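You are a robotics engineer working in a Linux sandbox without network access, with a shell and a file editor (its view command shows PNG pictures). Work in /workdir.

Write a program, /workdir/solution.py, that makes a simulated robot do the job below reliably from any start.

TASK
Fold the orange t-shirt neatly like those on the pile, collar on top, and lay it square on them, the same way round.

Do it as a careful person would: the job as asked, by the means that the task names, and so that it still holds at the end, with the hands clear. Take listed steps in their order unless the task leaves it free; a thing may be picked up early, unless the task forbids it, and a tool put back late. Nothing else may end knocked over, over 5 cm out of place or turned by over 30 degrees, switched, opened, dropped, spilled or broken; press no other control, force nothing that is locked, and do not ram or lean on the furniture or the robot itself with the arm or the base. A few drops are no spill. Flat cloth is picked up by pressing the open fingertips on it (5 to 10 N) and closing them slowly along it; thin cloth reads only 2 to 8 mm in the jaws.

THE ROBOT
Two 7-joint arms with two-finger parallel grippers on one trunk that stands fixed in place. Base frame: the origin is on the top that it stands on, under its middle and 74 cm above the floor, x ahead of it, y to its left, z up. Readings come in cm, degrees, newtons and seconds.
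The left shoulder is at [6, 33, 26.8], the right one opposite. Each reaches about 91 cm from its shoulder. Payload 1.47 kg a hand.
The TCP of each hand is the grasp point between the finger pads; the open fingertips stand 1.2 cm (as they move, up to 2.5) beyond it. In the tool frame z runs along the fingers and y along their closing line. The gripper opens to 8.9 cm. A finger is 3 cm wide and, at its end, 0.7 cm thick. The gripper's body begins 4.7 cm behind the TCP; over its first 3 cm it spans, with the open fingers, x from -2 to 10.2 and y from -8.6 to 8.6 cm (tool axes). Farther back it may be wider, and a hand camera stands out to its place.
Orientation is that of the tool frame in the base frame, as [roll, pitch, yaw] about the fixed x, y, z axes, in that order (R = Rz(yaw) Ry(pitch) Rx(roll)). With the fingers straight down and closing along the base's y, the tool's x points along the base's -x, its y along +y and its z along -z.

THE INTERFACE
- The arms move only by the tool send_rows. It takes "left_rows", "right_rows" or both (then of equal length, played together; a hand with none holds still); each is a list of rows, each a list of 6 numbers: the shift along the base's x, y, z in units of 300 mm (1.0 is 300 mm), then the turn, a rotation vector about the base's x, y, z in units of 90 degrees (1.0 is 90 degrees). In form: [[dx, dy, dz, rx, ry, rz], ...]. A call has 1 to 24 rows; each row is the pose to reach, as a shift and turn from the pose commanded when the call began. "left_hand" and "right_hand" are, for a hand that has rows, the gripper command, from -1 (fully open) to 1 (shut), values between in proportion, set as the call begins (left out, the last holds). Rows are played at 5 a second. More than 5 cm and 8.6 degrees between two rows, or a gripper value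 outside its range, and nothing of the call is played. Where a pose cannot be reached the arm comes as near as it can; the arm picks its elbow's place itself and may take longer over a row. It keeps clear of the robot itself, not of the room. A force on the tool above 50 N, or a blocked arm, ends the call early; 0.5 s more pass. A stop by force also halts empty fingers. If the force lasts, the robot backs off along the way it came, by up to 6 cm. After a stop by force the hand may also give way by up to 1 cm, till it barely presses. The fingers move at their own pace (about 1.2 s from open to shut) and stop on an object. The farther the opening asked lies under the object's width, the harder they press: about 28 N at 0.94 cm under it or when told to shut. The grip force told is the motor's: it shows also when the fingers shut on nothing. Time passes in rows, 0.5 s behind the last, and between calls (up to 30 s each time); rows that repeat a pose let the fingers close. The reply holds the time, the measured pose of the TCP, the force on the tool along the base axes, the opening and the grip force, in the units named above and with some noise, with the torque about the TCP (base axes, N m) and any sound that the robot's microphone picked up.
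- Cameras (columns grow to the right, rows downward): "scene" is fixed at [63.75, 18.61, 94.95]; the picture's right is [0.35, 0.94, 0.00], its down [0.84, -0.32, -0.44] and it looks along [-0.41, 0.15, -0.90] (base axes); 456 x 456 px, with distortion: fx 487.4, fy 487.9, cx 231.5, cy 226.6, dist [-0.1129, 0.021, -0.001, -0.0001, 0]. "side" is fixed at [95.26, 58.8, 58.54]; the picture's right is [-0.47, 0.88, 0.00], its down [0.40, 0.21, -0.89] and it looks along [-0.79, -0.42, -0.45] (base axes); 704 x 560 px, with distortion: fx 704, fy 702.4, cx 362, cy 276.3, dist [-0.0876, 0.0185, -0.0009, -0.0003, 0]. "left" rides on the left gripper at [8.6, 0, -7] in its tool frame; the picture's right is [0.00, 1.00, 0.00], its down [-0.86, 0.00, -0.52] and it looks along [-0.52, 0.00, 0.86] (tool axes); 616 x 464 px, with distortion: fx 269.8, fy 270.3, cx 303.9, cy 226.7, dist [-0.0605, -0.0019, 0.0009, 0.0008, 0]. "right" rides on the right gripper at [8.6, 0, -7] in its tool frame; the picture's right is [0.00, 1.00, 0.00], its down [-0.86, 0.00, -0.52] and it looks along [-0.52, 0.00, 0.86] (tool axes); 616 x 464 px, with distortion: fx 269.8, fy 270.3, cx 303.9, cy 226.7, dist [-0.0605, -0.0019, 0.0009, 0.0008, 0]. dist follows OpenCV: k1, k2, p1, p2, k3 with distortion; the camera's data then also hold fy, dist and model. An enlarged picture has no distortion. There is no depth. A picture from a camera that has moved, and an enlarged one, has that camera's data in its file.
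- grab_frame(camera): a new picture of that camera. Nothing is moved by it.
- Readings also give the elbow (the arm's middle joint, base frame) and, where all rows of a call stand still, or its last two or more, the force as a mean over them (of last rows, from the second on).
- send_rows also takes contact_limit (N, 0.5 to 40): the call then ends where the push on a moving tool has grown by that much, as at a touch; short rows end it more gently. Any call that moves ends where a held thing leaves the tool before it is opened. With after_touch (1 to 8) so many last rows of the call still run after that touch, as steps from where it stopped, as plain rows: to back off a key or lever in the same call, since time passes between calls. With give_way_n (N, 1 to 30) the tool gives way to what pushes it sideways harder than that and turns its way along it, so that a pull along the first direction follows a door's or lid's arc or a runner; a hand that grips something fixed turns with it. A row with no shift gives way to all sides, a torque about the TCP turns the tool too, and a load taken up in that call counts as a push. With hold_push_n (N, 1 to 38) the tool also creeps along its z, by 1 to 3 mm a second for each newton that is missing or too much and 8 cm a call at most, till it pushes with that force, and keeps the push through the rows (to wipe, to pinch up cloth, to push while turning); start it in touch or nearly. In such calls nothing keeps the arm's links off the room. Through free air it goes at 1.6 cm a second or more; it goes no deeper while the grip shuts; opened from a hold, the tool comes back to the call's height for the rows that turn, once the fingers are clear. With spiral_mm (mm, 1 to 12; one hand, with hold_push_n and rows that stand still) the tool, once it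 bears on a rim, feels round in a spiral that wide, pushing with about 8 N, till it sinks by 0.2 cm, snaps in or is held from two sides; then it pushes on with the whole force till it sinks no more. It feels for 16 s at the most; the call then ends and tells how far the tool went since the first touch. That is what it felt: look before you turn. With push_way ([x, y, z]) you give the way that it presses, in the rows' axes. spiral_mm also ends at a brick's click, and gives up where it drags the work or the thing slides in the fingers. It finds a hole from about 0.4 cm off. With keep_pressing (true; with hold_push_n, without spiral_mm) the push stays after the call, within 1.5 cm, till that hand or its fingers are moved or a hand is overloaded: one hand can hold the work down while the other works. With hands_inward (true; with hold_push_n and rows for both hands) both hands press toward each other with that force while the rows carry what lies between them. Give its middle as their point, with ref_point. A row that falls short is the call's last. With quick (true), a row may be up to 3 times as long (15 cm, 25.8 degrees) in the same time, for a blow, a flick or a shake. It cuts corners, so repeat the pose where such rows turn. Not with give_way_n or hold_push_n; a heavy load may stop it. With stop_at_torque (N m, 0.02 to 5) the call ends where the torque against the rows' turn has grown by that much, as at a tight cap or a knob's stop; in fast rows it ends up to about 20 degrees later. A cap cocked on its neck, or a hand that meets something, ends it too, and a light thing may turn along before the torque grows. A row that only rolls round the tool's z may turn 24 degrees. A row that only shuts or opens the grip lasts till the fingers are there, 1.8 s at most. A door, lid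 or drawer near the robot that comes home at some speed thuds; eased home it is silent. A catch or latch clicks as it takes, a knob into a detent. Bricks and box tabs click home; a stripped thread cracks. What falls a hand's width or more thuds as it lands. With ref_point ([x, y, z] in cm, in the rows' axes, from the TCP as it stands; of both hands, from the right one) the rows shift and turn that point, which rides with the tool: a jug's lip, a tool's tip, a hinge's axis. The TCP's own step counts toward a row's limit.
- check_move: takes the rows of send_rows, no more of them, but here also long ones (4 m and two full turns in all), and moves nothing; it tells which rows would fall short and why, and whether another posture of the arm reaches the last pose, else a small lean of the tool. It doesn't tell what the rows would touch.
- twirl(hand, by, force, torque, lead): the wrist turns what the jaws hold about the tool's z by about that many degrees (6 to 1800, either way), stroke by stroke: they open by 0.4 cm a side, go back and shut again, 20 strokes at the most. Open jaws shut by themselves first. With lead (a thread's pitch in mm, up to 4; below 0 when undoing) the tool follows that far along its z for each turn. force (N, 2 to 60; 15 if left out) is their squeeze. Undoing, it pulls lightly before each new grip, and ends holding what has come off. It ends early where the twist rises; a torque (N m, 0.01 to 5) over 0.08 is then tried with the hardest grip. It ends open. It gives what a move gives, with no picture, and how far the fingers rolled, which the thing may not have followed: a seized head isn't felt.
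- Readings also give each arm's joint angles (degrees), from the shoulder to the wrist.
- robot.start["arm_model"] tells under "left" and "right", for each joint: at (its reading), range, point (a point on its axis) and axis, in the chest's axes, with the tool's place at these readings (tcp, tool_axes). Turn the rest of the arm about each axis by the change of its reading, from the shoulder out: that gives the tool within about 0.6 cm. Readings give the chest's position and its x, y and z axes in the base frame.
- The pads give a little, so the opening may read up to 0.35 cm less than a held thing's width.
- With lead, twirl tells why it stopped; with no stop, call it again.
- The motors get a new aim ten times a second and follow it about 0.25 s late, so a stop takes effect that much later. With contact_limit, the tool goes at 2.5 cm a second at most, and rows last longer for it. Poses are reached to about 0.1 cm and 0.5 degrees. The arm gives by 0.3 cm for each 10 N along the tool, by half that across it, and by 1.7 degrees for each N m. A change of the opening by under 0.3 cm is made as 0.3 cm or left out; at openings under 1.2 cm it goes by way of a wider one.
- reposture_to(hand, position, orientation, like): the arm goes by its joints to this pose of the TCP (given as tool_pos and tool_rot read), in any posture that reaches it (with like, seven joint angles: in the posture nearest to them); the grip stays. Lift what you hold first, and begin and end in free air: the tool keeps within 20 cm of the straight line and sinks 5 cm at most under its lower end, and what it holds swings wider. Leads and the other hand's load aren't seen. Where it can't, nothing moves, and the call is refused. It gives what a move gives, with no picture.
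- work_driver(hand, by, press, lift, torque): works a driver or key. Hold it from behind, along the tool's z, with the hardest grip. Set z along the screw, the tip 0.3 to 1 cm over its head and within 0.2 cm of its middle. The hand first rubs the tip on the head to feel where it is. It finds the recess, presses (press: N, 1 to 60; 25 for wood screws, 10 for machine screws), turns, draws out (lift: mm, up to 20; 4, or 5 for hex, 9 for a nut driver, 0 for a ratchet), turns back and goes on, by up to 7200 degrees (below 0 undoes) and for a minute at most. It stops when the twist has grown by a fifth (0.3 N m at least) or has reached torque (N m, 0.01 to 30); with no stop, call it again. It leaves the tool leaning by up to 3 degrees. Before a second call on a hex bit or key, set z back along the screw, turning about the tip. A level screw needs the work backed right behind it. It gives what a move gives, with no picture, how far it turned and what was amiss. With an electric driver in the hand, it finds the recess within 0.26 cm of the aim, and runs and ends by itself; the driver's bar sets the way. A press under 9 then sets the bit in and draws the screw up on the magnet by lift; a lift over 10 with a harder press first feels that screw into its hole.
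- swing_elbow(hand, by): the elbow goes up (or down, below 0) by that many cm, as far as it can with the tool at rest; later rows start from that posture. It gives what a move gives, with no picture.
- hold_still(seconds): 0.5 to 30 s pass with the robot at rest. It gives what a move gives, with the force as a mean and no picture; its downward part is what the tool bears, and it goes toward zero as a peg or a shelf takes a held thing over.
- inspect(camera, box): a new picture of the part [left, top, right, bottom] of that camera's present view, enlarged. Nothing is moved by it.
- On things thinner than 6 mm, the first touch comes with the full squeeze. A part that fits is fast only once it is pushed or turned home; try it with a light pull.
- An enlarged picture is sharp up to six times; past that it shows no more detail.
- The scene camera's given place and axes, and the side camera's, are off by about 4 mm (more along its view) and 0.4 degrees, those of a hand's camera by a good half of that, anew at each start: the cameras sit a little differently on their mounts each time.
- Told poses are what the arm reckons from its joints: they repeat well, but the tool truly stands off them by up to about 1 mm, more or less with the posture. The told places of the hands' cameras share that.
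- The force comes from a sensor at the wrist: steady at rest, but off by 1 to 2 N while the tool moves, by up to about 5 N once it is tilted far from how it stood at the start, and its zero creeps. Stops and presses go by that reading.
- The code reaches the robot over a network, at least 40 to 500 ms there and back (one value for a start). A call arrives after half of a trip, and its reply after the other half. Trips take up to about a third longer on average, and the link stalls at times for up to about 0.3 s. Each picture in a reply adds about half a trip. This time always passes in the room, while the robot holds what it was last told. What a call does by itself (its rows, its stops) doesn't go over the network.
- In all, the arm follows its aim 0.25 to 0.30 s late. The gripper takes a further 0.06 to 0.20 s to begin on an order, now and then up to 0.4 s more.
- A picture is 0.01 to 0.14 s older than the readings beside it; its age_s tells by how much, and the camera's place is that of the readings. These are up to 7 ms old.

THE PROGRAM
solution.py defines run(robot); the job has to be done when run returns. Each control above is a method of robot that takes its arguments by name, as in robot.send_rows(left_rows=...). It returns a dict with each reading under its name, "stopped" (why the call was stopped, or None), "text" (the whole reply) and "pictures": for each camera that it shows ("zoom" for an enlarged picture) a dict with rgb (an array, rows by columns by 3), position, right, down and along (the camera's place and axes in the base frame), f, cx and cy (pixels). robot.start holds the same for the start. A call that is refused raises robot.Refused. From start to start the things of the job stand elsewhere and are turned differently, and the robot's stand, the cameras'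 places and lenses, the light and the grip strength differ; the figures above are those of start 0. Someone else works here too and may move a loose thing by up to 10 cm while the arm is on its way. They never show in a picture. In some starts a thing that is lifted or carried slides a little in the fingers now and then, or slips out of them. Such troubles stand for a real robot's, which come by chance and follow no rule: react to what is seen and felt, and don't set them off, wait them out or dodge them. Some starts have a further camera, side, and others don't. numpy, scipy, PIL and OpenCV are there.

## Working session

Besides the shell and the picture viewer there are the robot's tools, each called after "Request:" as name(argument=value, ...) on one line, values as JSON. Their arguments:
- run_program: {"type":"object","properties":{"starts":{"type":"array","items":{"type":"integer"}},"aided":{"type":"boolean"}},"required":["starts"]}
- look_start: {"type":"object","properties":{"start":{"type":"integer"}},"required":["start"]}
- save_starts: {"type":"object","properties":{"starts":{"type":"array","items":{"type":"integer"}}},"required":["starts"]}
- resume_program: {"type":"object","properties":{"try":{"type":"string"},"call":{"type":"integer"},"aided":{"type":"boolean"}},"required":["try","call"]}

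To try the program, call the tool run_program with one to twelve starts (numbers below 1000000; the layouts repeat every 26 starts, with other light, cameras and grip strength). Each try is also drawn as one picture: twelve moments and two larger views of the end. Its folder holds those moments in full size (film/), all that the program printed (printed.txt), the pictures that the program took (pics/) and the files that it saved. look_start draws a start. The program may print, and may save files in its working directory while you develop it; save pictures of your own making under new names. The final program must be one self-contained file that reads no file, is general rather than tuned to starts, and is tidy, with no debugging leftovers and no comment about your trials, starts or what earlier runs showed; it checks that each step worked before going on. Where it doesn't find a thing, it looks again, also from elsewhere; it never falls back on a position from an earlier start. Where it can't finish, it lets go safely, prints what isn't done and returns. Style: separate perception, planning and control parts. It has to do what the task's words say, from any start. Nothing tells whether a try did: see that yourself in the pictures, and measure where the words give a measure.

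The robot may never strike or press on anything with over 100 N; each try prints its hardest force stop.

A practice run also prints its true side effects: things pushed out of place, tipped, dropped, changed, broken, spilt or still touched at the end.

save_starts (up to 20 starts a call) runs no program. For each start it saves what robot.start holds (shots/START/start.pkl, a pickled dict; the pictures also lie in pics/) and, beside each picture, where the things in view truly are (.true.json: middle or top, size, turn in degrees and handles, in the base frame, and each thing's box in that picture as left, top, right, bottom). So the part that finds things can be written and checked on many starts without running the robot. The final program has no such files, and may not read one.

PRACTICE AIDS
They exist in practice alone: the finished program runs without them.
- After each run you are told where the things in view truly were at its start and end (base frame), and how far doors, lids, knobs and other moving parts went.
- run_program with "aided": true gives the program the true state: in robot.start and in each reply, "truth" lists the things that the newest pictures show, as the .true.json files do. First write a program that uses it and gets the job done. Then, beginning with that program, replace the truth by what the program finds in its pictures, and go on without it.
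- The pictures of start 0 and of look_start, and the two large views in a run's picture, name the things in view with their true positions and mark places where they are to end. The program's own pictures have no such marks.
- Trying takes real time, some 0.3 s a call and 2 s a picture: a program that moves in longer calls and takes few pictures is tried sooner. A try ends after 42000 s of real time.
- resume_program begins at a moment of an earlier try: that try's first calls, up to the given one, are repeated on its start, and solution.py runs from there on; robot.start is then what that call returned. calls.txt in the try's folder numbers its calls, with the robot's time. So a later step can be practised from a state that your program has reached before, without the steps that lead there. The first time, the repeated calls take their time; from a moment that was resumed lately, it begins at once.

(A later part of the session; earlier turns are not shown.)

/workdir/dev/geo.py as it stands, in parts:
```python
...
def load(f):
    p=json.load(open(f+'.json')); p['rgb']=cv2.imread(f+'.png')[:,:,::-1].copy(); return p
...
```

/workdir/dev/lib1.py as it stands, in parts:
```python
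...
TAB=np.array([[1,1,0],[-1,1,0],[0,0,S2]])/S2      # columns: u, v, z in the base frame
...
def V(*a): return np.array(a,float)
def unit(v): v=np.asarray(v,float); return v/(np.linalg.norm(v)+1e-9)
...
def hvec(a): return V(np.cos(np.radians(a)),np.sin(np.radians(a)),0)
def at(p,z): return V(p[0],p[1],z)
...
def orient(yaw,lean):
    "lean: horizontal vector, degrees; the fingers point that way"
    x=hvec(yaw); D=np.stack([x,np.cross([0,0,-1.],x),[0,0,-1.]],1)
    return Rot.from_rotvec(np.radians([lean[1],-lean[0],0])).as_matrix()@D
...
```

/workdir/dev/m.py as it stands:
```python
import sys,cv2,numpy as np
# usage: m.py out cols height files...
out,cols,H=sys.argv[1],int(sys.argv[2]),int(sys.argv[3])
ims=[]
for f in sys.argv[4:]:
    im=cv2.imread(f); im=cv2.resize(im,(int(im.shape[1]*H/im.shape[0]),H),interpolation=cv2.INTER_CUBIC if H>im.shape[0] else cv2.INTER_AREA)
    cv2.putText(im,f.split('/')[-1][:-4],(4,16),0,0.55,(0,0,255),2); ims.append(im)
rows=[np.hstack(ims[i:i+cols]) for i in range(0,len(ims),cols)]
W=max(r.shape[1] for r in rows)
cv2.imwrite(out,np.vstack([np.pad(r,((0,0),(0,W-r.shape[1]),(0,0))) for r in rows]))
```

View /workdir/out/a.png

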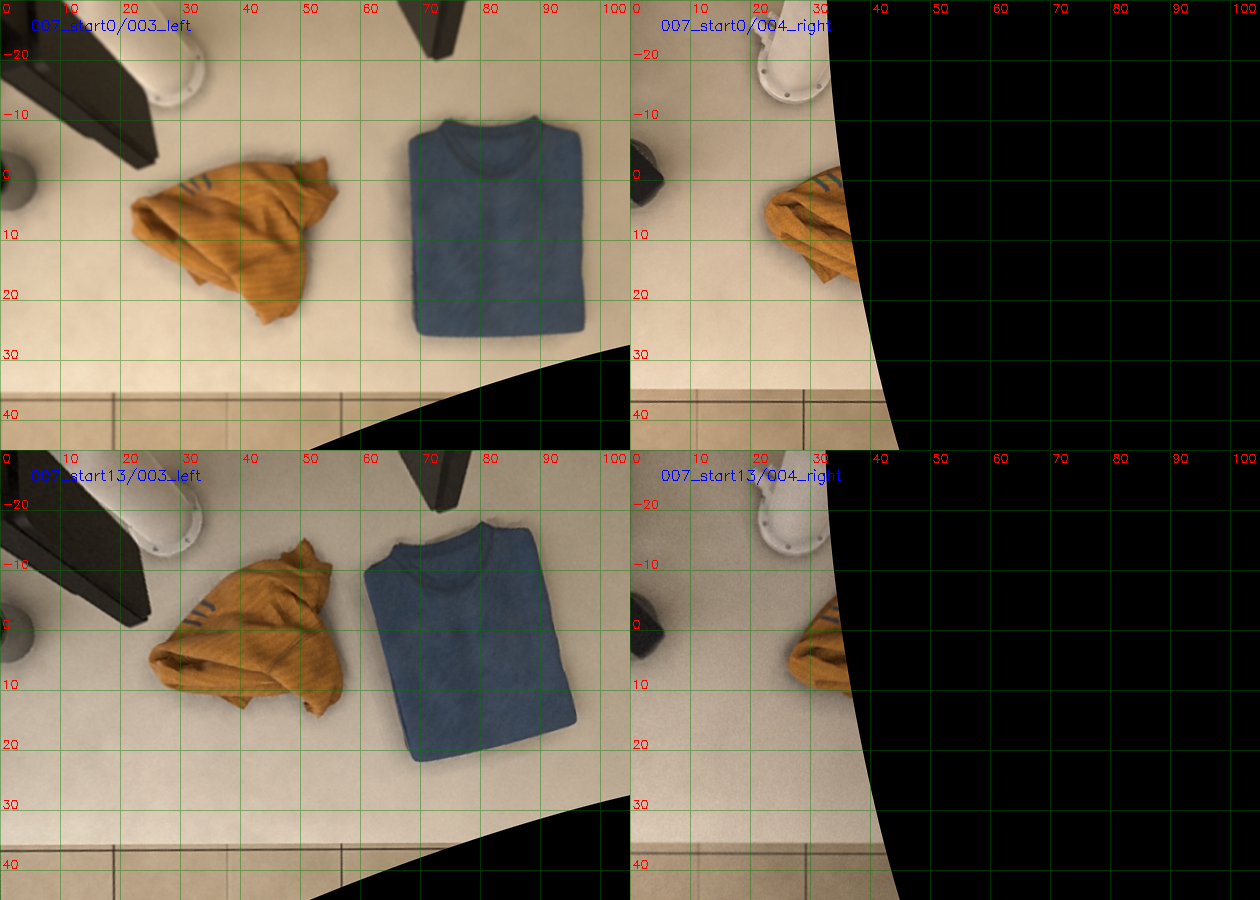

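```bash
cd /workdir; python3 dev/geo.py -20,45,-5,100,6,1 2 runs/007_start0/pics/041_left.png runs/007_start0/pics/042_right.png runs/007_start13/pics/041_left.png runs/007_start13/pics/042_right.png runs/007_start13/pics/053_left.png runs/007_start13/pics/066_left.png; python3 dev/m.py out/b.png 3 420 runs/007_start13/pics/{036,043,048,055,061,067}_side.png
```

```text
(no output)
```

View /workdir/out/a.png

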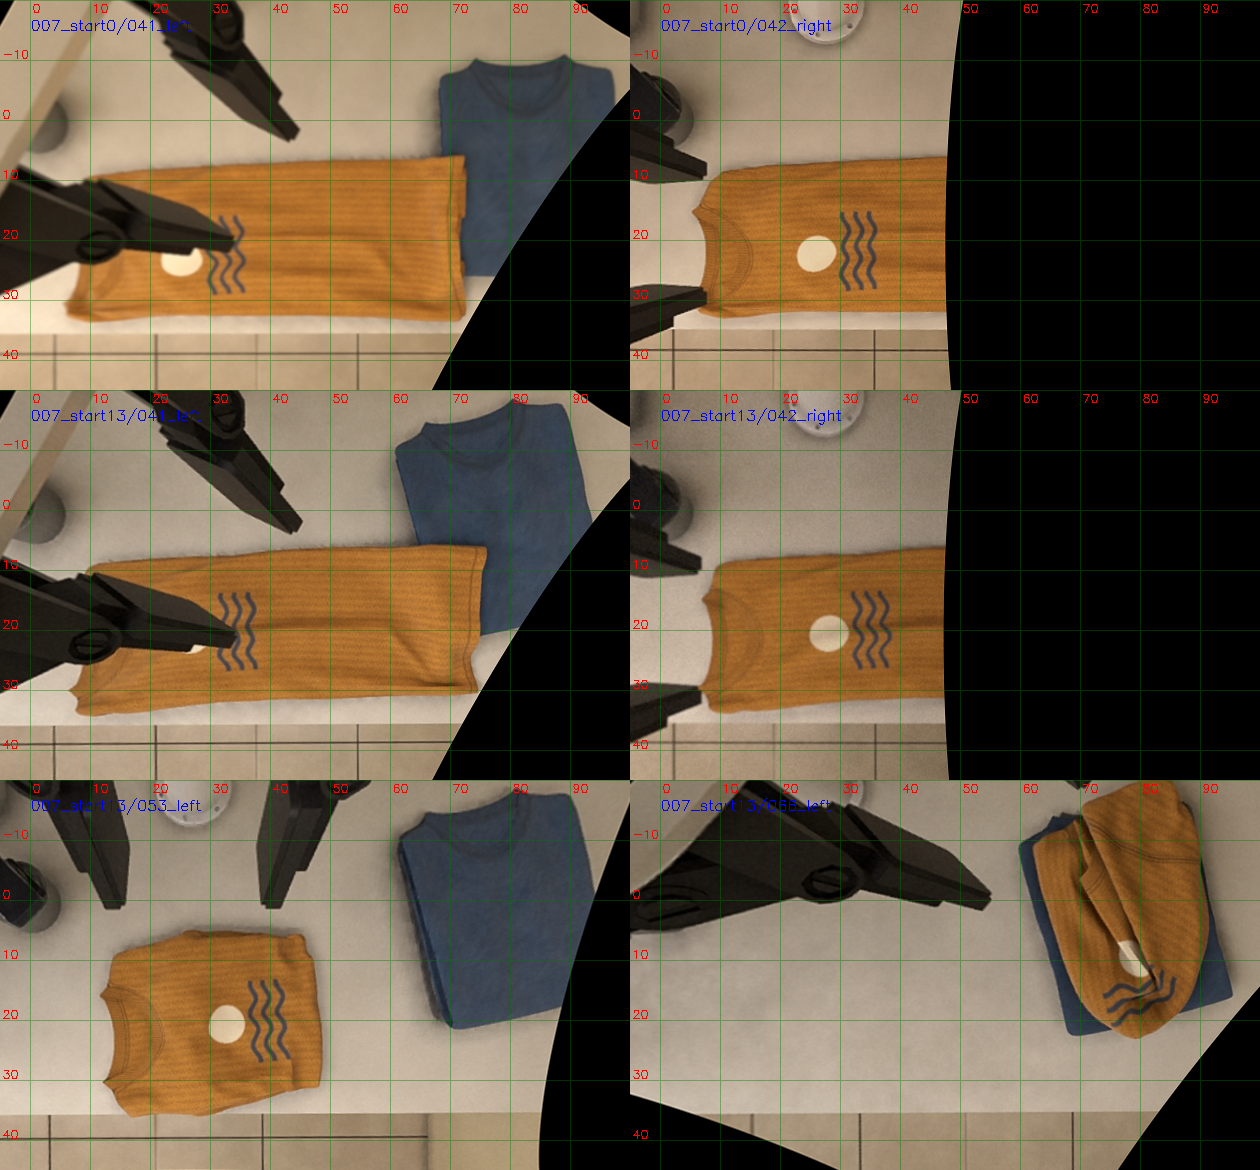

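View /workdir/out/b.png

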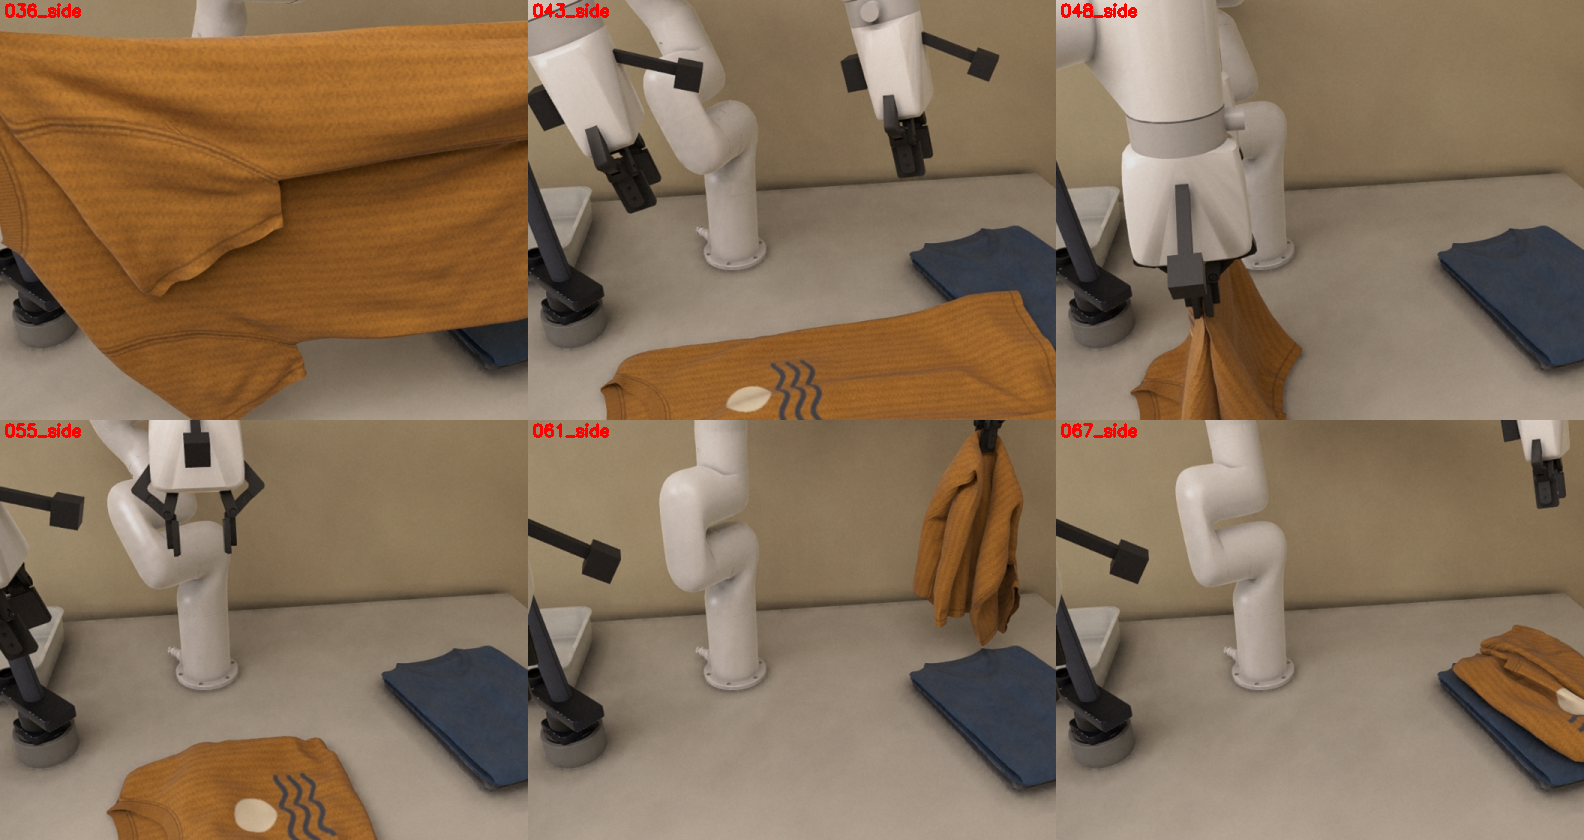

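```bash
cd /workdir; ls runs/004_start1/pics runs/005_start0/pics | grep png | tr '\n' ' '; echo; python3 - <<'E'
import json,glob,numpy as np
S2=2**.5; TAB=np.array([[1,1,0],[-1,1,0],[0,0,S2]])/S2
for k in range(26):
    T={}
    for f in glob.glob(f'shots/{k}/pics/*.true.json'):
        for t in json.load(open(f))['things']:
            T['o' if 'orange' in t['name'] else 'top' if t['centre'][2]>2 else 'low']=t
    r=lambda x:np.round(x,1).tolist()
    s=f'{k:2d} '
    if 'top' in T: s+=f"top {r(TAB.T@T['top']['centre'])} yaw {T['top']['yaw']+45-90:.0f} "
    if 'low' in T: s+=f"low {r(TAB.T@T['low']['centre'])} yaw {T['low']['yaw']+45-90:.0f} "
    s+=f"heap {r(TAB.T@T['o']['centre'])} A {r(TAB.T@T['o']['own_corners'][2])}"
    print(s)
print(T)
E
```

```text
000_left.png 000_right.png 000_scene.png 000_side.png 002_left.png 003_right.png 004_scene.png 005_zoom.png 006_zoom.png 000_left.png 000_right.png 000_scene.png 000_side.png 004_left.png 012_right.png 013_scene.png 014_side.png 016_right.png 022_side.png 023_scene.png 024_right.png 025_left.png 027_side.png 028_scene.png 033_left.png 034_right.png 035_scene.png 036_side.png 037_zoom.png 038_zoom.png 
 0 top [7.7, 82.0, 2.9] yaw 2 low [5.9, 82.5, 0.9] yaw -1 heap [9.1, 39.7, 2.8] A [23.1, 44.9, 0.1]
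 1 top [9.8, 77.6, 2.9] yaw 12 low [8.1, 77.4, 0.9] yaw 9 heap [12.0, 32.8, 2.8] A [25.0, 40.0, 0.1]
 2 top [6.1, 51.3, 2.9] yaw -3 low [4.5, 52.5, 0.9] yaw -5 heap [13.1, 13.4, 2.8] A [24.1, 23.4, 0.1]
 3 top [10.0, 75.9, 2.9] yaw -9 low [8.6, 77.0, 0.9] yaw -11 heap [13.9, 37.4, 2.8] A [22.8, 49.3, 0.1]
 4 top [2.5, 81.1, 2.9] yaw 22 low [1.0, 81.7, 0.9] yaw 19 heap [14.7, 40.4, 2.8] A [28.4, 46.5, 0.1]
 5 top [10.0, 71.2, 2.9] yaw 8 low [8.4, 70.9, 0.9] yaw 5 heap [13.1, 35.0, 2.8] A [27.7, 37.9, 0.1]
 6 top [10.3, 75.7, 2.9] yaw -5 low [8.6, 77.2, 0.9] yaw -7 heap [12.6, 40.6, 2.8] A [25.1, 48.7, 0.1]
 7 top [6.5, 71.6, 2.9] yaw -7 low [5.0, 72.9, 0.9] yaw -10 heap [7.9, 35.4, 2.8] A [18.1, 46.2, 0.1]
 8 top [5.3, 75.6, 2.9] yaw 10 low [3.7, 75.2, 0.9] yaw 7 heap [10.2, 37.6, 2.8] A [24.2, 42.9, 0.1]
 9 top [11.2, 80.6, 2.9] yaw 17 low [9.6, 80.9, 0.9] yaw 14 heap [11.0, 37.0, 2.8] A [22.8, 46.0, 0.1]
10 top [1.2, 81.7, 2.9] yaw 21 low [-0.2, 82.2, 0.9] yaw 18 heap [16.0, 41.7, 2.8] A [30.0, 46.7, 0.1]
11 top [11.4, 77.4, 2.9] yaw 14 heap [11.0, 40.0, 2.8] A [23.4, 48.2, 0.1]
12 top [11.7, 50.2, 2.9] yaw 3 low [10.0, 50.6, 0.9] yaw 1 heap [14.4, 14.9, 2.8] A [25.9, 24.3, 0.1]
13 top [1.6, 77.3, 2.9] yaw 14 low [0.1, 77.2, 0.9] yaw 11 heap [2.3, 43.2, 2.8] A [13.1, 53.7, 0.1]
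14 top [3.9, 81.2, 2.9] yaw 1 low [2.1, 82.0, 0.9] yaw -2 heap [4.7, 37.9, 2.8] A [18.7, 42.8, 0.1]
15 top [6.4, 73.8, 2.9] yaw -2 low [4.7, 75.0, 0.9] yaw -5 heap [15.5, 38.5, 2.8] A [30.1, 41.6, 0.1]
16 top [10.0, 78.6, 2.9] yaw -10 low [8.6, 79.6, 0.9] yaw -13 heap [12.2, 38.0, 2.8] A [26.4, 42.0, 0.1]
17 top [1.6, 80.6, 2.9] yaw -12 low [0.2, 81.4, 0.9] yaw -15 heap [12.0, 40.2, 2.8] A [26.2, 45.1, 0.1]
18 top [11.5, 74.3, 2.9] yaw -9 low [10.0, 75.4, 0.9] yaw -11 heap [2.7, 39.9, 2.8] A [15.9, 46.7, 0.1]
19 top [11.7, 76.2, 2.9] yaw 10 low [10.0, 75.7, 0.9] yaw 7 heap [9.9, 39.2, 2.8] A [24.5, 42.1, 0.1]
20 top [13.4, 75.4, 2.9] yaw 9 low [11.7, 75.1, 0.9] yaw 6 heap [2.1, 42.6, 2.8] A [11.3, 54.3, 0.1]
21 top [12.7, 78.6, 2.9] yaw 6 low [11.0, 78.5, 0.9] yaw 3 heap [9.9, 37.8, 2.8] A [20.2, 48.6, 0.1]
22 top [8.5, 77.4, 2.9] yaw -1 low [6.8, 78.3, 0.9] yaw -4 heap [5.7, 39.0, 2.8] A [18.7, 46.2, 0.1]
23 top [9.2, 80.5, 2.9] yaw -11 heap [5.4, 39.1, 2.8] A [18.1, 47.0, 0.1]
24 top [12.2, 77.3, 2.9] yaw -4 heap [10.9, 43.7, 2.8] A [21.6, 54.1, 0.1]
25 heap [6.4, 41.3, 2.8] A [14.4, 53.9, 0.1]
{'o': {'name': 'orange t-shirt', 'centre': [33.7, 24.7, 2.8], 'corners': [[21.7, 23.0, 0.1], [29.4, 7.9, 1.7], [49.3, 26.4, 0.9], [28.7, 42.3, 0.2]], 'top_z': 8.3, 'own_corners': [[42.8, 28.4, 0.1], [32.1, 33.0, 1.8], [48.3, 27.9, 0.1], [25.6, 11.4, 0.1]], 'lies_open': 0.18, 'neck': [23.5, 37.0, 1.3], 'box': [-16, 22, 217, 213]}}
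```

```bash
cd /workdir; python3 dev/geo.py -18,36,10,66,5.5,2 5 runs/007_start{0,3,5,13,16,7}/pics/003_left.png runs/004_start{1,10,17,20,25,4,9}/pics/002_left.png runs/005_start{25,3}/pics/004_left.png
```

```text
Traceback (most recent call last):
  File "/workdir/dev/geo.py", line 50, in <module>
    im=griduv(orthouv(load(f[:-4]),*B[:5],z=B[5] if len(B)>5 else 0.3),*B[:5]); cv2.putText(im,f[5:-4].replace('/pics',''),(30,30),0,.5,(0,0,255),1); ims.append(im[:,:,::-1])
                      ~~~~^^^^^^^^
  File "/workdir/dev/geo.py", line 29, in load
    p=json.load(open(f+'.json')); p['rgb']=cv2.imread(f+'.png')[:,:,::-1].copy(); return p
                ~~~~^^^^^^^^^^^
FileNotFoundError: [Errno 2] No such file or directory: 'runs/005_start25/pics/004_left.json'
```

View /workdir/out/a.png

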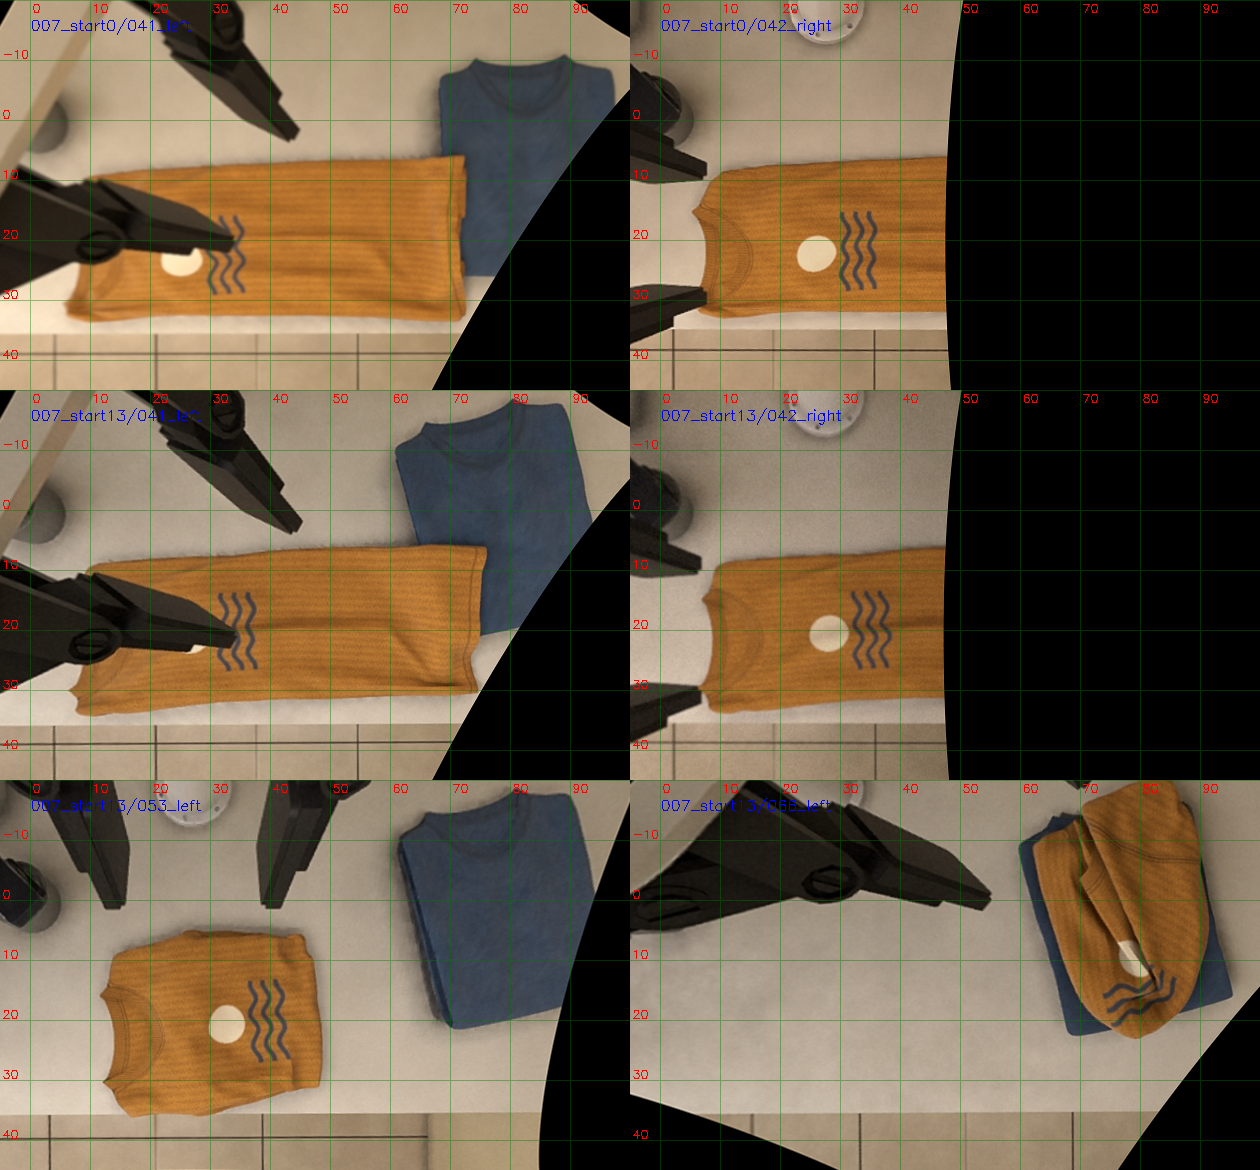

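```bash
cd /workdir; python3 dev/geo.py -18,36,14,66,5.5,2 5 runs/007_start{0,3,5,13,16,7}/pics/003_left.png $(for k in 1 10 17 20 25 4 9; do ls runs/004_start$k/pics/00[1-9]_left.png | head -1; done) && echo ok
```

```text
ok
```

View /workdir/out/a.png

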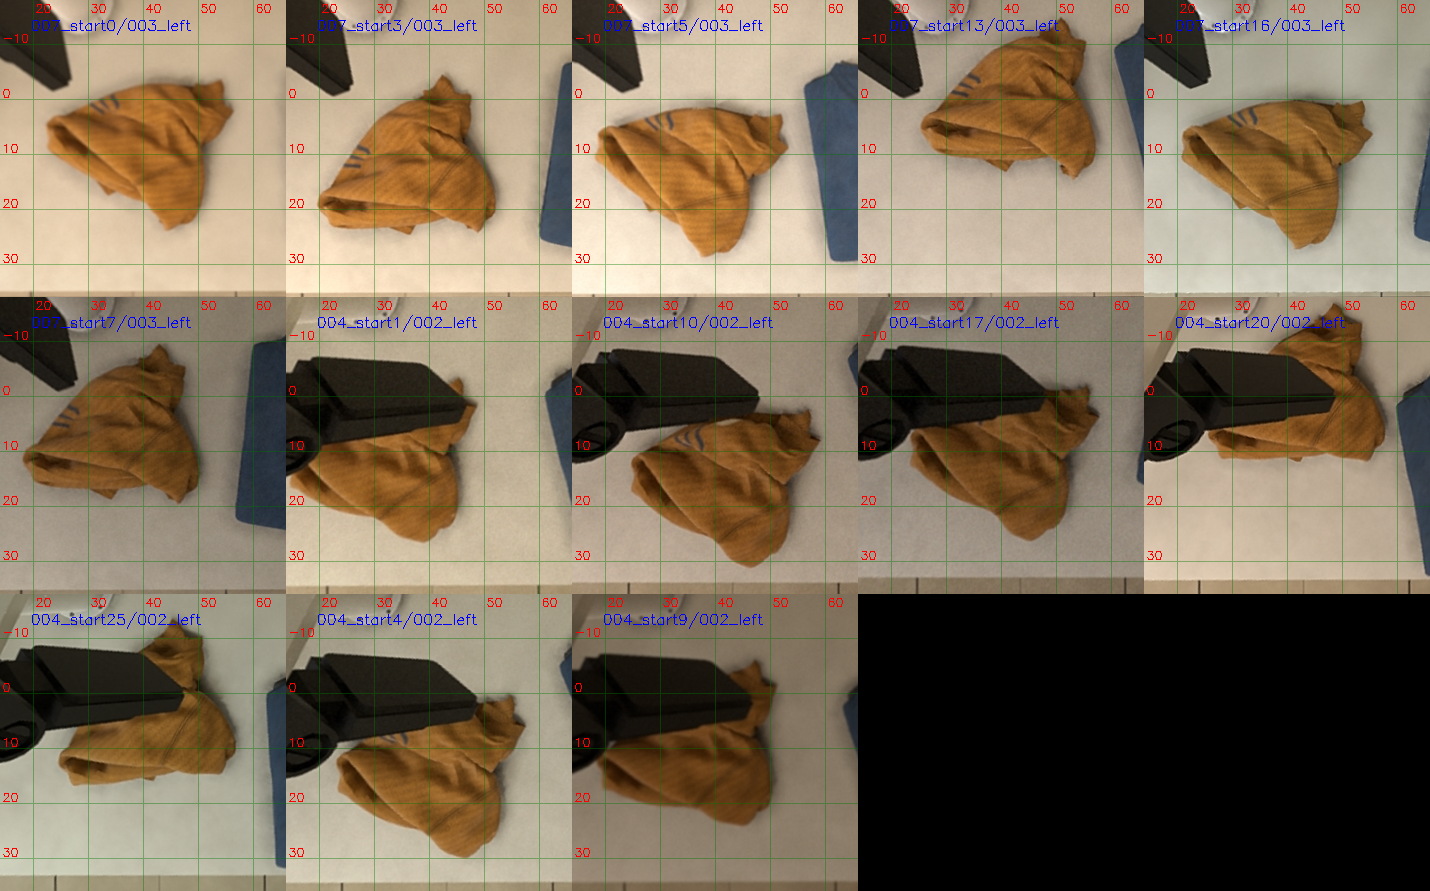

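```bash
cd /workdir; f=""; for k in 0 3 5 13 16 7; do f="$f $(ls runs/007_start$k/pics/0*_right.png | sed -n 3p)"; done; echo $f; python3 dev/geo.py -14,36,20,75,8,0.5 3 $f; for k in 0 3 5 13 16 7; do grep -A3 "lift A" runs/007_start$k/log.txt | grep own | tail -1; grep -A4 "lift A" runs/007_start$k/log.txt | tail -0; done; python3 dev/m.py out/b.png 3 400 $f
```

```text
runs/007_start0/pics/008_right.png runs/007_start3/pics/008_right.png runs/007_start5/pics/008_right.png runs/007_start13/pics/009_right.png runs/007_start16/pics/008_right.png runs/007_start7/pics/008_right.png
    own [[21.2, 48.8, 0.2], [18.0, 55.1, 1.8], [26.5, 64.1, 50.2], [4.0, 45.4, 0.1]] neck [23.5, 70.2, 14.9] top 52.2 box [[18.0, 36.4], [30.5, 61.9], [24.1, 73.0], [3.4, 42.7]]
    own [[19.6, 49.3, 0.1], [18.0, 52.4, 3.2], [26.9, 64.5, 50.3], [11.0, 37.1, 0.7]] neck [22.2, 67.6, 14.4] top 52.2 box [[27.5, 37.1], [28.5, 68.7], [21.9, 70.9], [11.8, 34.6]]
    own [[26.2, 40.4, 0.6], [20.6, 58.2, 1.4], [26.8, 64.0, 49.8], [6.2, 42.5, 0.1]] neck [23.0, 69.7, 15.1] top 52.2 box [[21.5, 37.9], [28.2, 70.4], [23.1, 73.3], [6.2, 39.8]]
    own [[9.4, 52.3, 0.2], [14.4, 55.0, 3.7], [26.5, 64.1, 50.3], [1.1, 43.3, 0.9]] neck [22.9, 67.3, 14.6] top 52.4 box [[17.1, 39.5], [29.1, 68.2], [24.7, 71.0], [1.2, 40.7]]
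    own [[23.8, 44.5, 0.6], [19.8, 58.1, 0.9], [26.6, 64.8, 49.6], [4.8, 44.4, 0.1]] neck [22.9, 70.9, 15.1] top 52.3 box [[19.3, 36.4], [32.0, 59.3], [25.0, 74.7], [4.5, 41.8]]
    own [[14.8, 46.4, 0.2], [17.3, 51.7, 3.3], [26.7, 63.6, 48.5], [6.9, 38.4, 0.5]] neck [22.7, 67.1, 14.6] top 52.3 box [[23.4, 36.3], [28.4, 68.7], [23.6, 71.0], [7.5, 35.8]]
```

View /workdir/out/a.png

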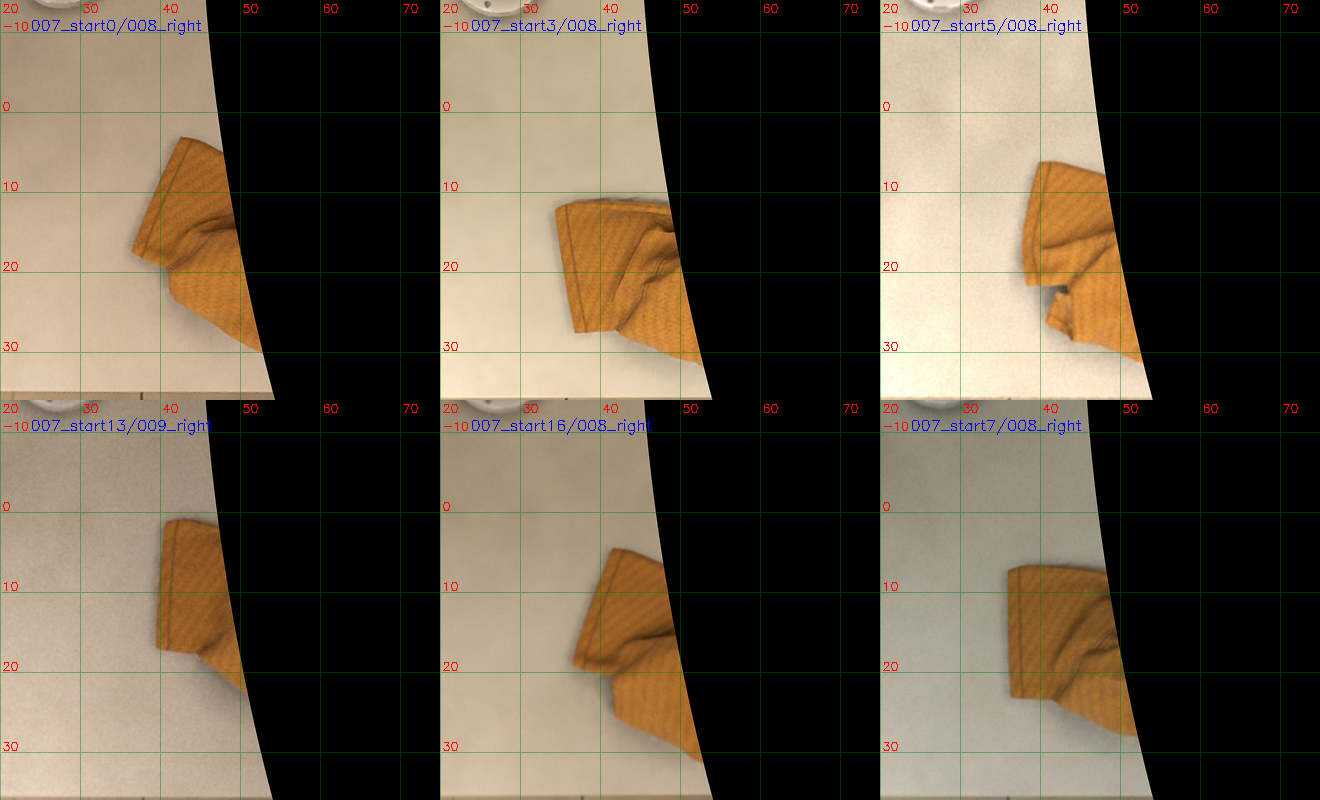

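```bash
cd /workdir; f=""; for k in 0 3 5 13 16 7; do f="$f $(ls runs/007_start$k/pics/0*_left.png | sed -n 3p)"; done; echo $f; python3 dev/geo.py -22,40,5,90,5.5,0.5 3 $f; cp out/a.png out/b.png; for k in 0 3 5 13 16 7; do grep -A3 "drop A" runs/007_start$k/log.txt | grep own | tail -1; done;  f=""; for k in 0 3 13 16 7; do f="$f $(ls runs/007_start$k/pics/0*_right.png | sed -n 4p)"; done; python3 dev/geo.py -16,42,2,50,8,0.5 3 $f; for k in 0 3 13 16 7; do grep -A3 "drop B" runs/007_start$k/log.txt | grep own | tail -1; grep "^S " runs/007_start$k/log.txt; done
```

```text
runs/007_start0/pics/020_left.png runs/007_start3/pics/020_left.png runs/007_start5/pics/018_left.png runs/007_start13/pics/020_left.png runs/007_start16/pics/018_left.png runs/007_start7/pics/018_left.png
    own [[29.6, 34.5, 0.2], [16.7, 75.1, 5.3], [-12.2, 75.5, 0.3], [3.7, 11.2, 11.5]] neck [-8.3, 42.7, 0.5] top 12.5 box [[4.8, 9.9], [29.6, 34.5], [16.7, 75.1], [-15.1, 75.1]]
    own [[28.6, 34.2, 0.2], [16.8, 75.4, 5.3], [-15.4, 75.8, 0.1], [4.1, 11.5, 12.7]] neck [-8.8, 42.6, 1.2] top 13.0 box [[3.8, 9.9], [28.6, 34.2], [16.8, 75.4], [-17.2, 76.0]]
    own [[28.8, 34.6, 0.3], [18.1, 75.7, 5.4], [-15.0, 75.9, 0.1], [3.7, 11.3, 11.6]] neck [-10.5, 42.5, 0.3] top 12.7 box [[4.6, 10.4], [28.8, 34.6], [18.1, 75.7], [-15.0, 75.9]]
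    own [[27.9, 33.0, 0.2], [16.3, 75.2, 5.1], [-13.5, 76.7, 4.0], [4.0, 11.6, 12.2]] neck [-8.0, 43.3, 0.7] top 13.7 box [[4.5, 9.7], [27.9, 33.0], [16.0, 75.8], [-14.8, 75.2]]
    own [[28.8, 33.9, 0.2], [15.9, 75.2, 5.3], [-12.0, 75.7, 0.5], [3.7, 11.2, 11.6]] neck [-7.6, 42.9, 0.2] top 12.8 box [[4.6, 10.1], [28.8, 33.9], [15.6, 75.4], [-14.1, 74.2]]
    own [[28.4, 33.8, 0.2], [17.7, 77.2, 4.9], [-14.4, 74.5, 0.2], [4.2, 11.7, 12.7]] neck [-8.3, 42.8, 1.1] top 13.5 box [[4.1, 10.9], [28.4, 33.8], [17.7, 77.2], [-17.7, 75.0]]
    own [[28.7, 69.4, 0.2], [4.0, 65.3, 3.4], [0.8, 43.6, 0.7], [34.6, 12.8, 1.4]] neck [9.1, 20.3, 0.2] top 8.2 box [[8.1, 15.3], [36.4, 12.4], [36.0, 70.4], [4.9, 67.7]]
S [12.18695498 17.4625931   0.        ] tip-neck 26.53639010867906 to H 55.463366340113225
    own [[29.4, 69.4, 0.2], [2.6, 64.8, 6.4], [1.8, 43.6, 0.2], [37.5, 13.5, -0.7]] neck [3.5, 19.0, 2.0] top 8.2 box [[7.6, 13.0], [37.5, 13.5], [35.1, 71.3], [4.9, 71.7]]
S [14.74834952 15.32085973  0.        ] tip-neck 34.52593228285082 to H 56.47065292233618
    own [[29.1, 69.5, 0.2], [4.9, 72.7, 5.3], [8.1, 49.1, 0.1], [35.2, 13.3, 2.2]] neck [2.3, 20.5, 0.2] top 7.4 box [[7.0, 14.6], [35.6, 12.5], [36.2, 70.7], [4.9, 72.7]]
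S [12.31730203 15.91753408  0.        ] tip-neck 33.731291110777235 to H 56.78701992986456
    own [[26.2, 68.7, 0.2], [3.7, 74.5, 5.6], [2.9, 43.9, 0.1], [37.0, 13.9, 0.4]] neck [5.1, 18.5, 0.2] top 6.4 box [[4.1, 18.2], [37.8, 13.6], [35.6, 71.3], [3.7, 74.5]]
S [14.15468088 15.35053123  0.        ] tip-neck 32.22002482928901 to H 56.61162621605618
    own [[33.9, 69.7, 0.2], [0.6, 70.2, 5.1], [8.9, 51.2, 0.1], [37.3, 13.9, 0.0]] neck [7.1, 22.6, 0.2] top 8.6 box [[7.4, 16.3], [37.6, 14.0], [37.5, 70.8], [0.6, 70.2]]
S [15.09953155 18.85473307  0.        ] tip-neck 31.333687941255814 to H 52.939318548514144
```

View /workdir/out/b.png

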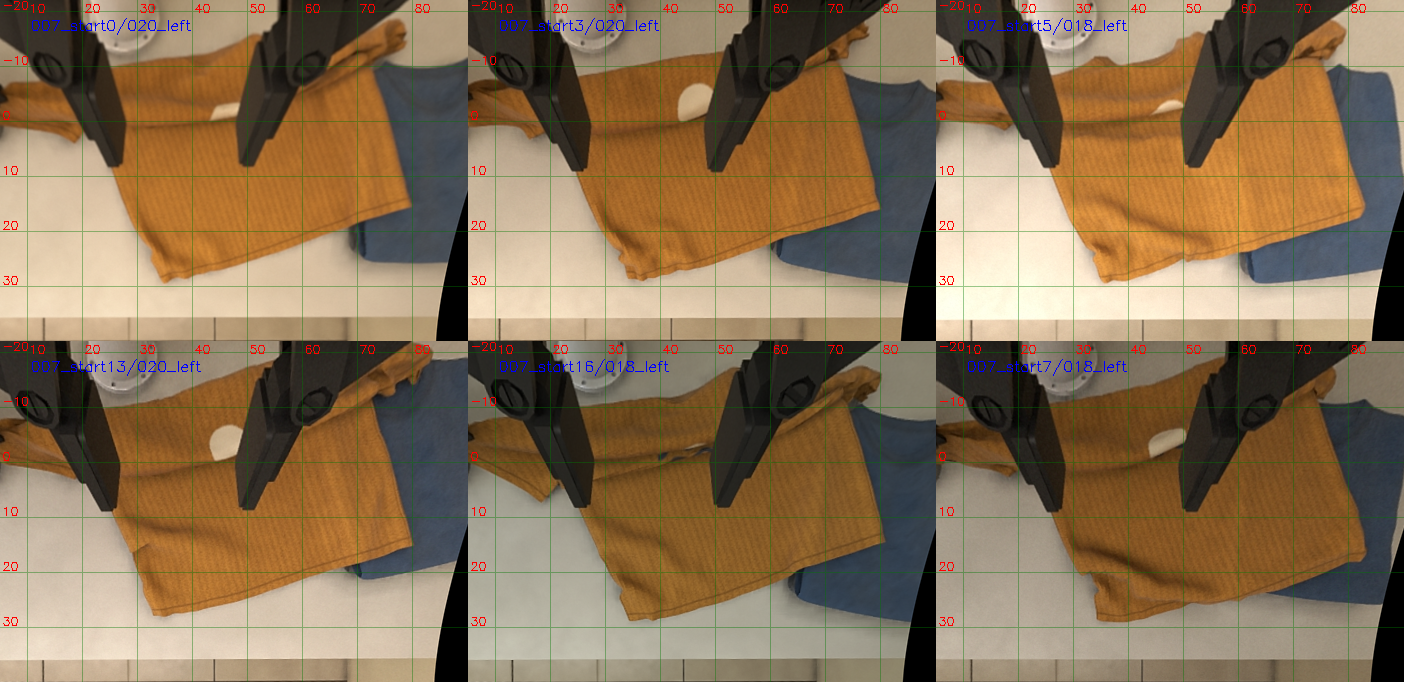

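View /workdir/out/a.png

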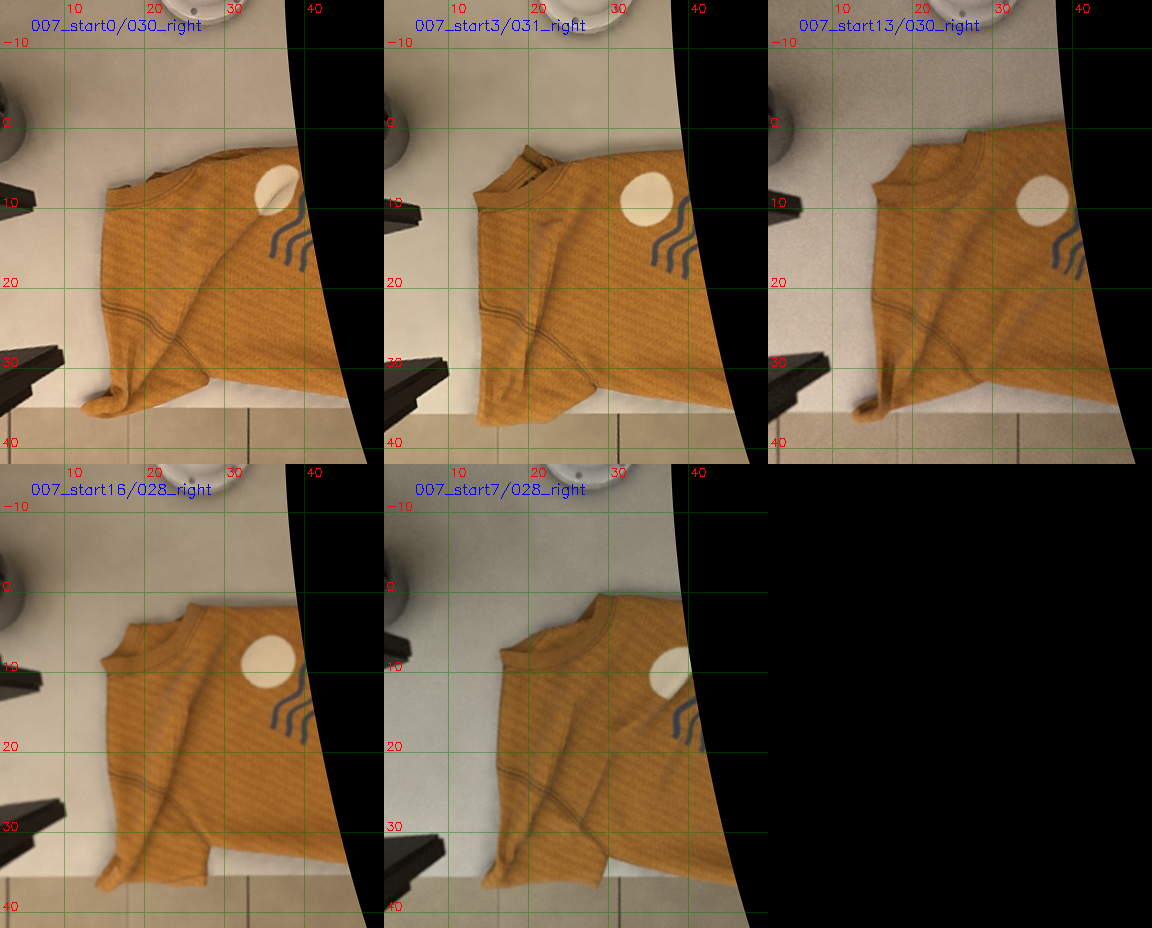

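```bash
cd /workdir; cat > dev/need.py <<'E'
import json,glob,numpy as np
exec(open('dev/lib1.py').read())
sh=V(27.6,-19.1,26.8)
def stretch(p,R):
    F=p-24.7*R[:,2]-sh; a=F@R[:,2]; return np.hypot(a,np.sqrt(max(F@F-a*a,0))-7.6)
def tilt(p):
    out=unit((p-sh)[:2])
    for t in range(0,91):
        if stretch(p,orient(90,out*t))<=62: return t
    return 99
for k in range(25):
    T={}
    for f in glob.glob(f'shots/{k}/pics/*.true.json'):
        for t in json.load(open(f))['things']:
            T['o' if 'orange' in t['name'] else 'top' if t['centre'][2]>2 else 'low']=t
    c=at(TAB.T@T['top']['centre'],0); a=T['top']['yaw']-45; e=hvec(a); n=hvec(a+90); h=TAB.T@T['o']['centre']
    out=[]
    for lim in(45,55,65):
        for d in np.arange(0,30,.5):
            if tilt(at(c-n*(d+12)-e*16,40))<=lim and tilt(at(c-n*(d+12)+e*16.5,8))<=min(lim,45): break
        out.append((d,tilt(at(c-n*(d+12)+e*16.5,8))))
    gap=(c-h)@n-14.3-14
    print(k,np.round(c[:2]),round(a),'gap %.0f'%gap,out,'near edge at u=20 after 55: %.0f'%((c-n*(out[1][0]+14.3))[1]+(20-(c-n*(out[1][0]+14.3))[0])*np.tan(np.radians(a))))
E
python3 dev/need.py | sed 's/np.float64//g'
```

```text
0 [ 8. 82.] 2 gap 14 [((17.5), 7), ((13.5), 17), ((11.0), 24)] near edge at u=20 after 55: 55
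1 [10. 78.] 12 gap 16 [((8.5), 28), ((5.0), 41), ((4.5), 43)] near edge at u=20 after 55: 60
2 [ 6. 51.] -3 gap 9 [((0.0), 0), ((0.0), 0), ((0.0), 0)] near edge at u=20 after 55: 36
3 [10. 76.] -9 gap 9 [((16.0), 0), ((12.0), 0), ((9.0), 6)] near edge at u=20 after 55: 48
4 [ 2. 81.] 22 gap 14 [((12.0), 44), ((12.0), 44), ((12.0), 44)] near edge at u=20 after 55: 60
5 [10. 71.] 8 gap 8 [((3.5), 20), ((0.0), 30), ((0.0), 30)] near edge at u=20 after 55: 58
6 [10. 76.] -5 gap 7 [((13.5), 0), ((9.5), 7), ((6.5), 14)] near edge at u=20 after 55: 51
7 [ 7. 72.] -7 gap 7 [((12.5), 0), ((8.0), 0), ((5.0), 7)] near edge at u=20 after 55: 47
8 [ 5. 76.] 10 gap 10 [((9.0), 19), ((5.5), 29), ((3.0), 38)] near edge at u=20 after 55: 58
9 [11. 81.] 17 gap 13 [((9.5), 44), ((9.5), 44), ((9.5), 44)] near edge at u=20 after 55: 58
10 [ 1. 82.] 21 gap 14 [((12.5), 42), ((12.0), 45), ((12.0), 45)] near edge at u=20 after 55: 61
11 [11. 77.] 14 gap 8 [((7.0), 35), ((5.0), 43), ((5.0), 43)] near edge at u=20 after 55: 60
12 [12. 50.] 3 gap 7 [((0.0), 0), ((0.0), 0), ((0.0), 0)] near edge at u=20 after 55: 36
13 [ 2. 77.] 14 gap 5 [((10.5), 24), ((7.0), 35), ((5.0), 43)] near edge at u=20 after 55: 60
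14 [ 4. 81.] 1 gap 15 [((19.0), 2), ((15.5), 10), ((12.5), 18)] near edge at u=20 after 55: 52
15 [ 6. 74.] -2 gap 7 [((12.0), 0), ((8.0), 8), ((5.5), 14)] near edge at u=20 after 55: 51
16 [10. 79.] -10 gap 11 [((20.0), 0), ((15.5), 0), ((12.5), 4)] near edge at u=20 after 55: 47
17 [ 2. 81.] -12 gap 9 [((29.5), 0), ((25.5), 0), ((22.0), 0)] near edge at u=20 after 55: 36
18 [12. 74.] -9 gap 7 [((13.5), 0), ((9.5), 1), ((6.5), 8)] near edge at u=20 after 55: 49
19 [12. 76.] 10 gap 8 [((7.0), 26), ((3.5), 38), ((2.0), 45)] near edge at u=20 after 55: 60
20 [13. 75.] 9 gap 2 [((6.0), 26), ((2.5), 38), ((1.0), 45)] near edge at u=20 after 55: 59
21 [13. 79.] 6 gap 12 [((10.0), 21), ((6.5), 31), ((4.0), 41)] near edge at u=20 after 55: 58
22 [ 8. 77.] -1 gap 10 [((14.0), 3), ((10.0), 12), ((7.5), 18)] near edge at u=20 after 55: 53
23 [ 9. 80.] -11 gap 13 [((23.5), 0), ((19.0), 0), ((15.5), 2)] near edge at u=20 after 55: 44
24 [12. 77.] -4 gap 5 [((13.5), 2), ((9.5), 11), ((7.0), 17)] near edge at u=20 after 55: 53
```

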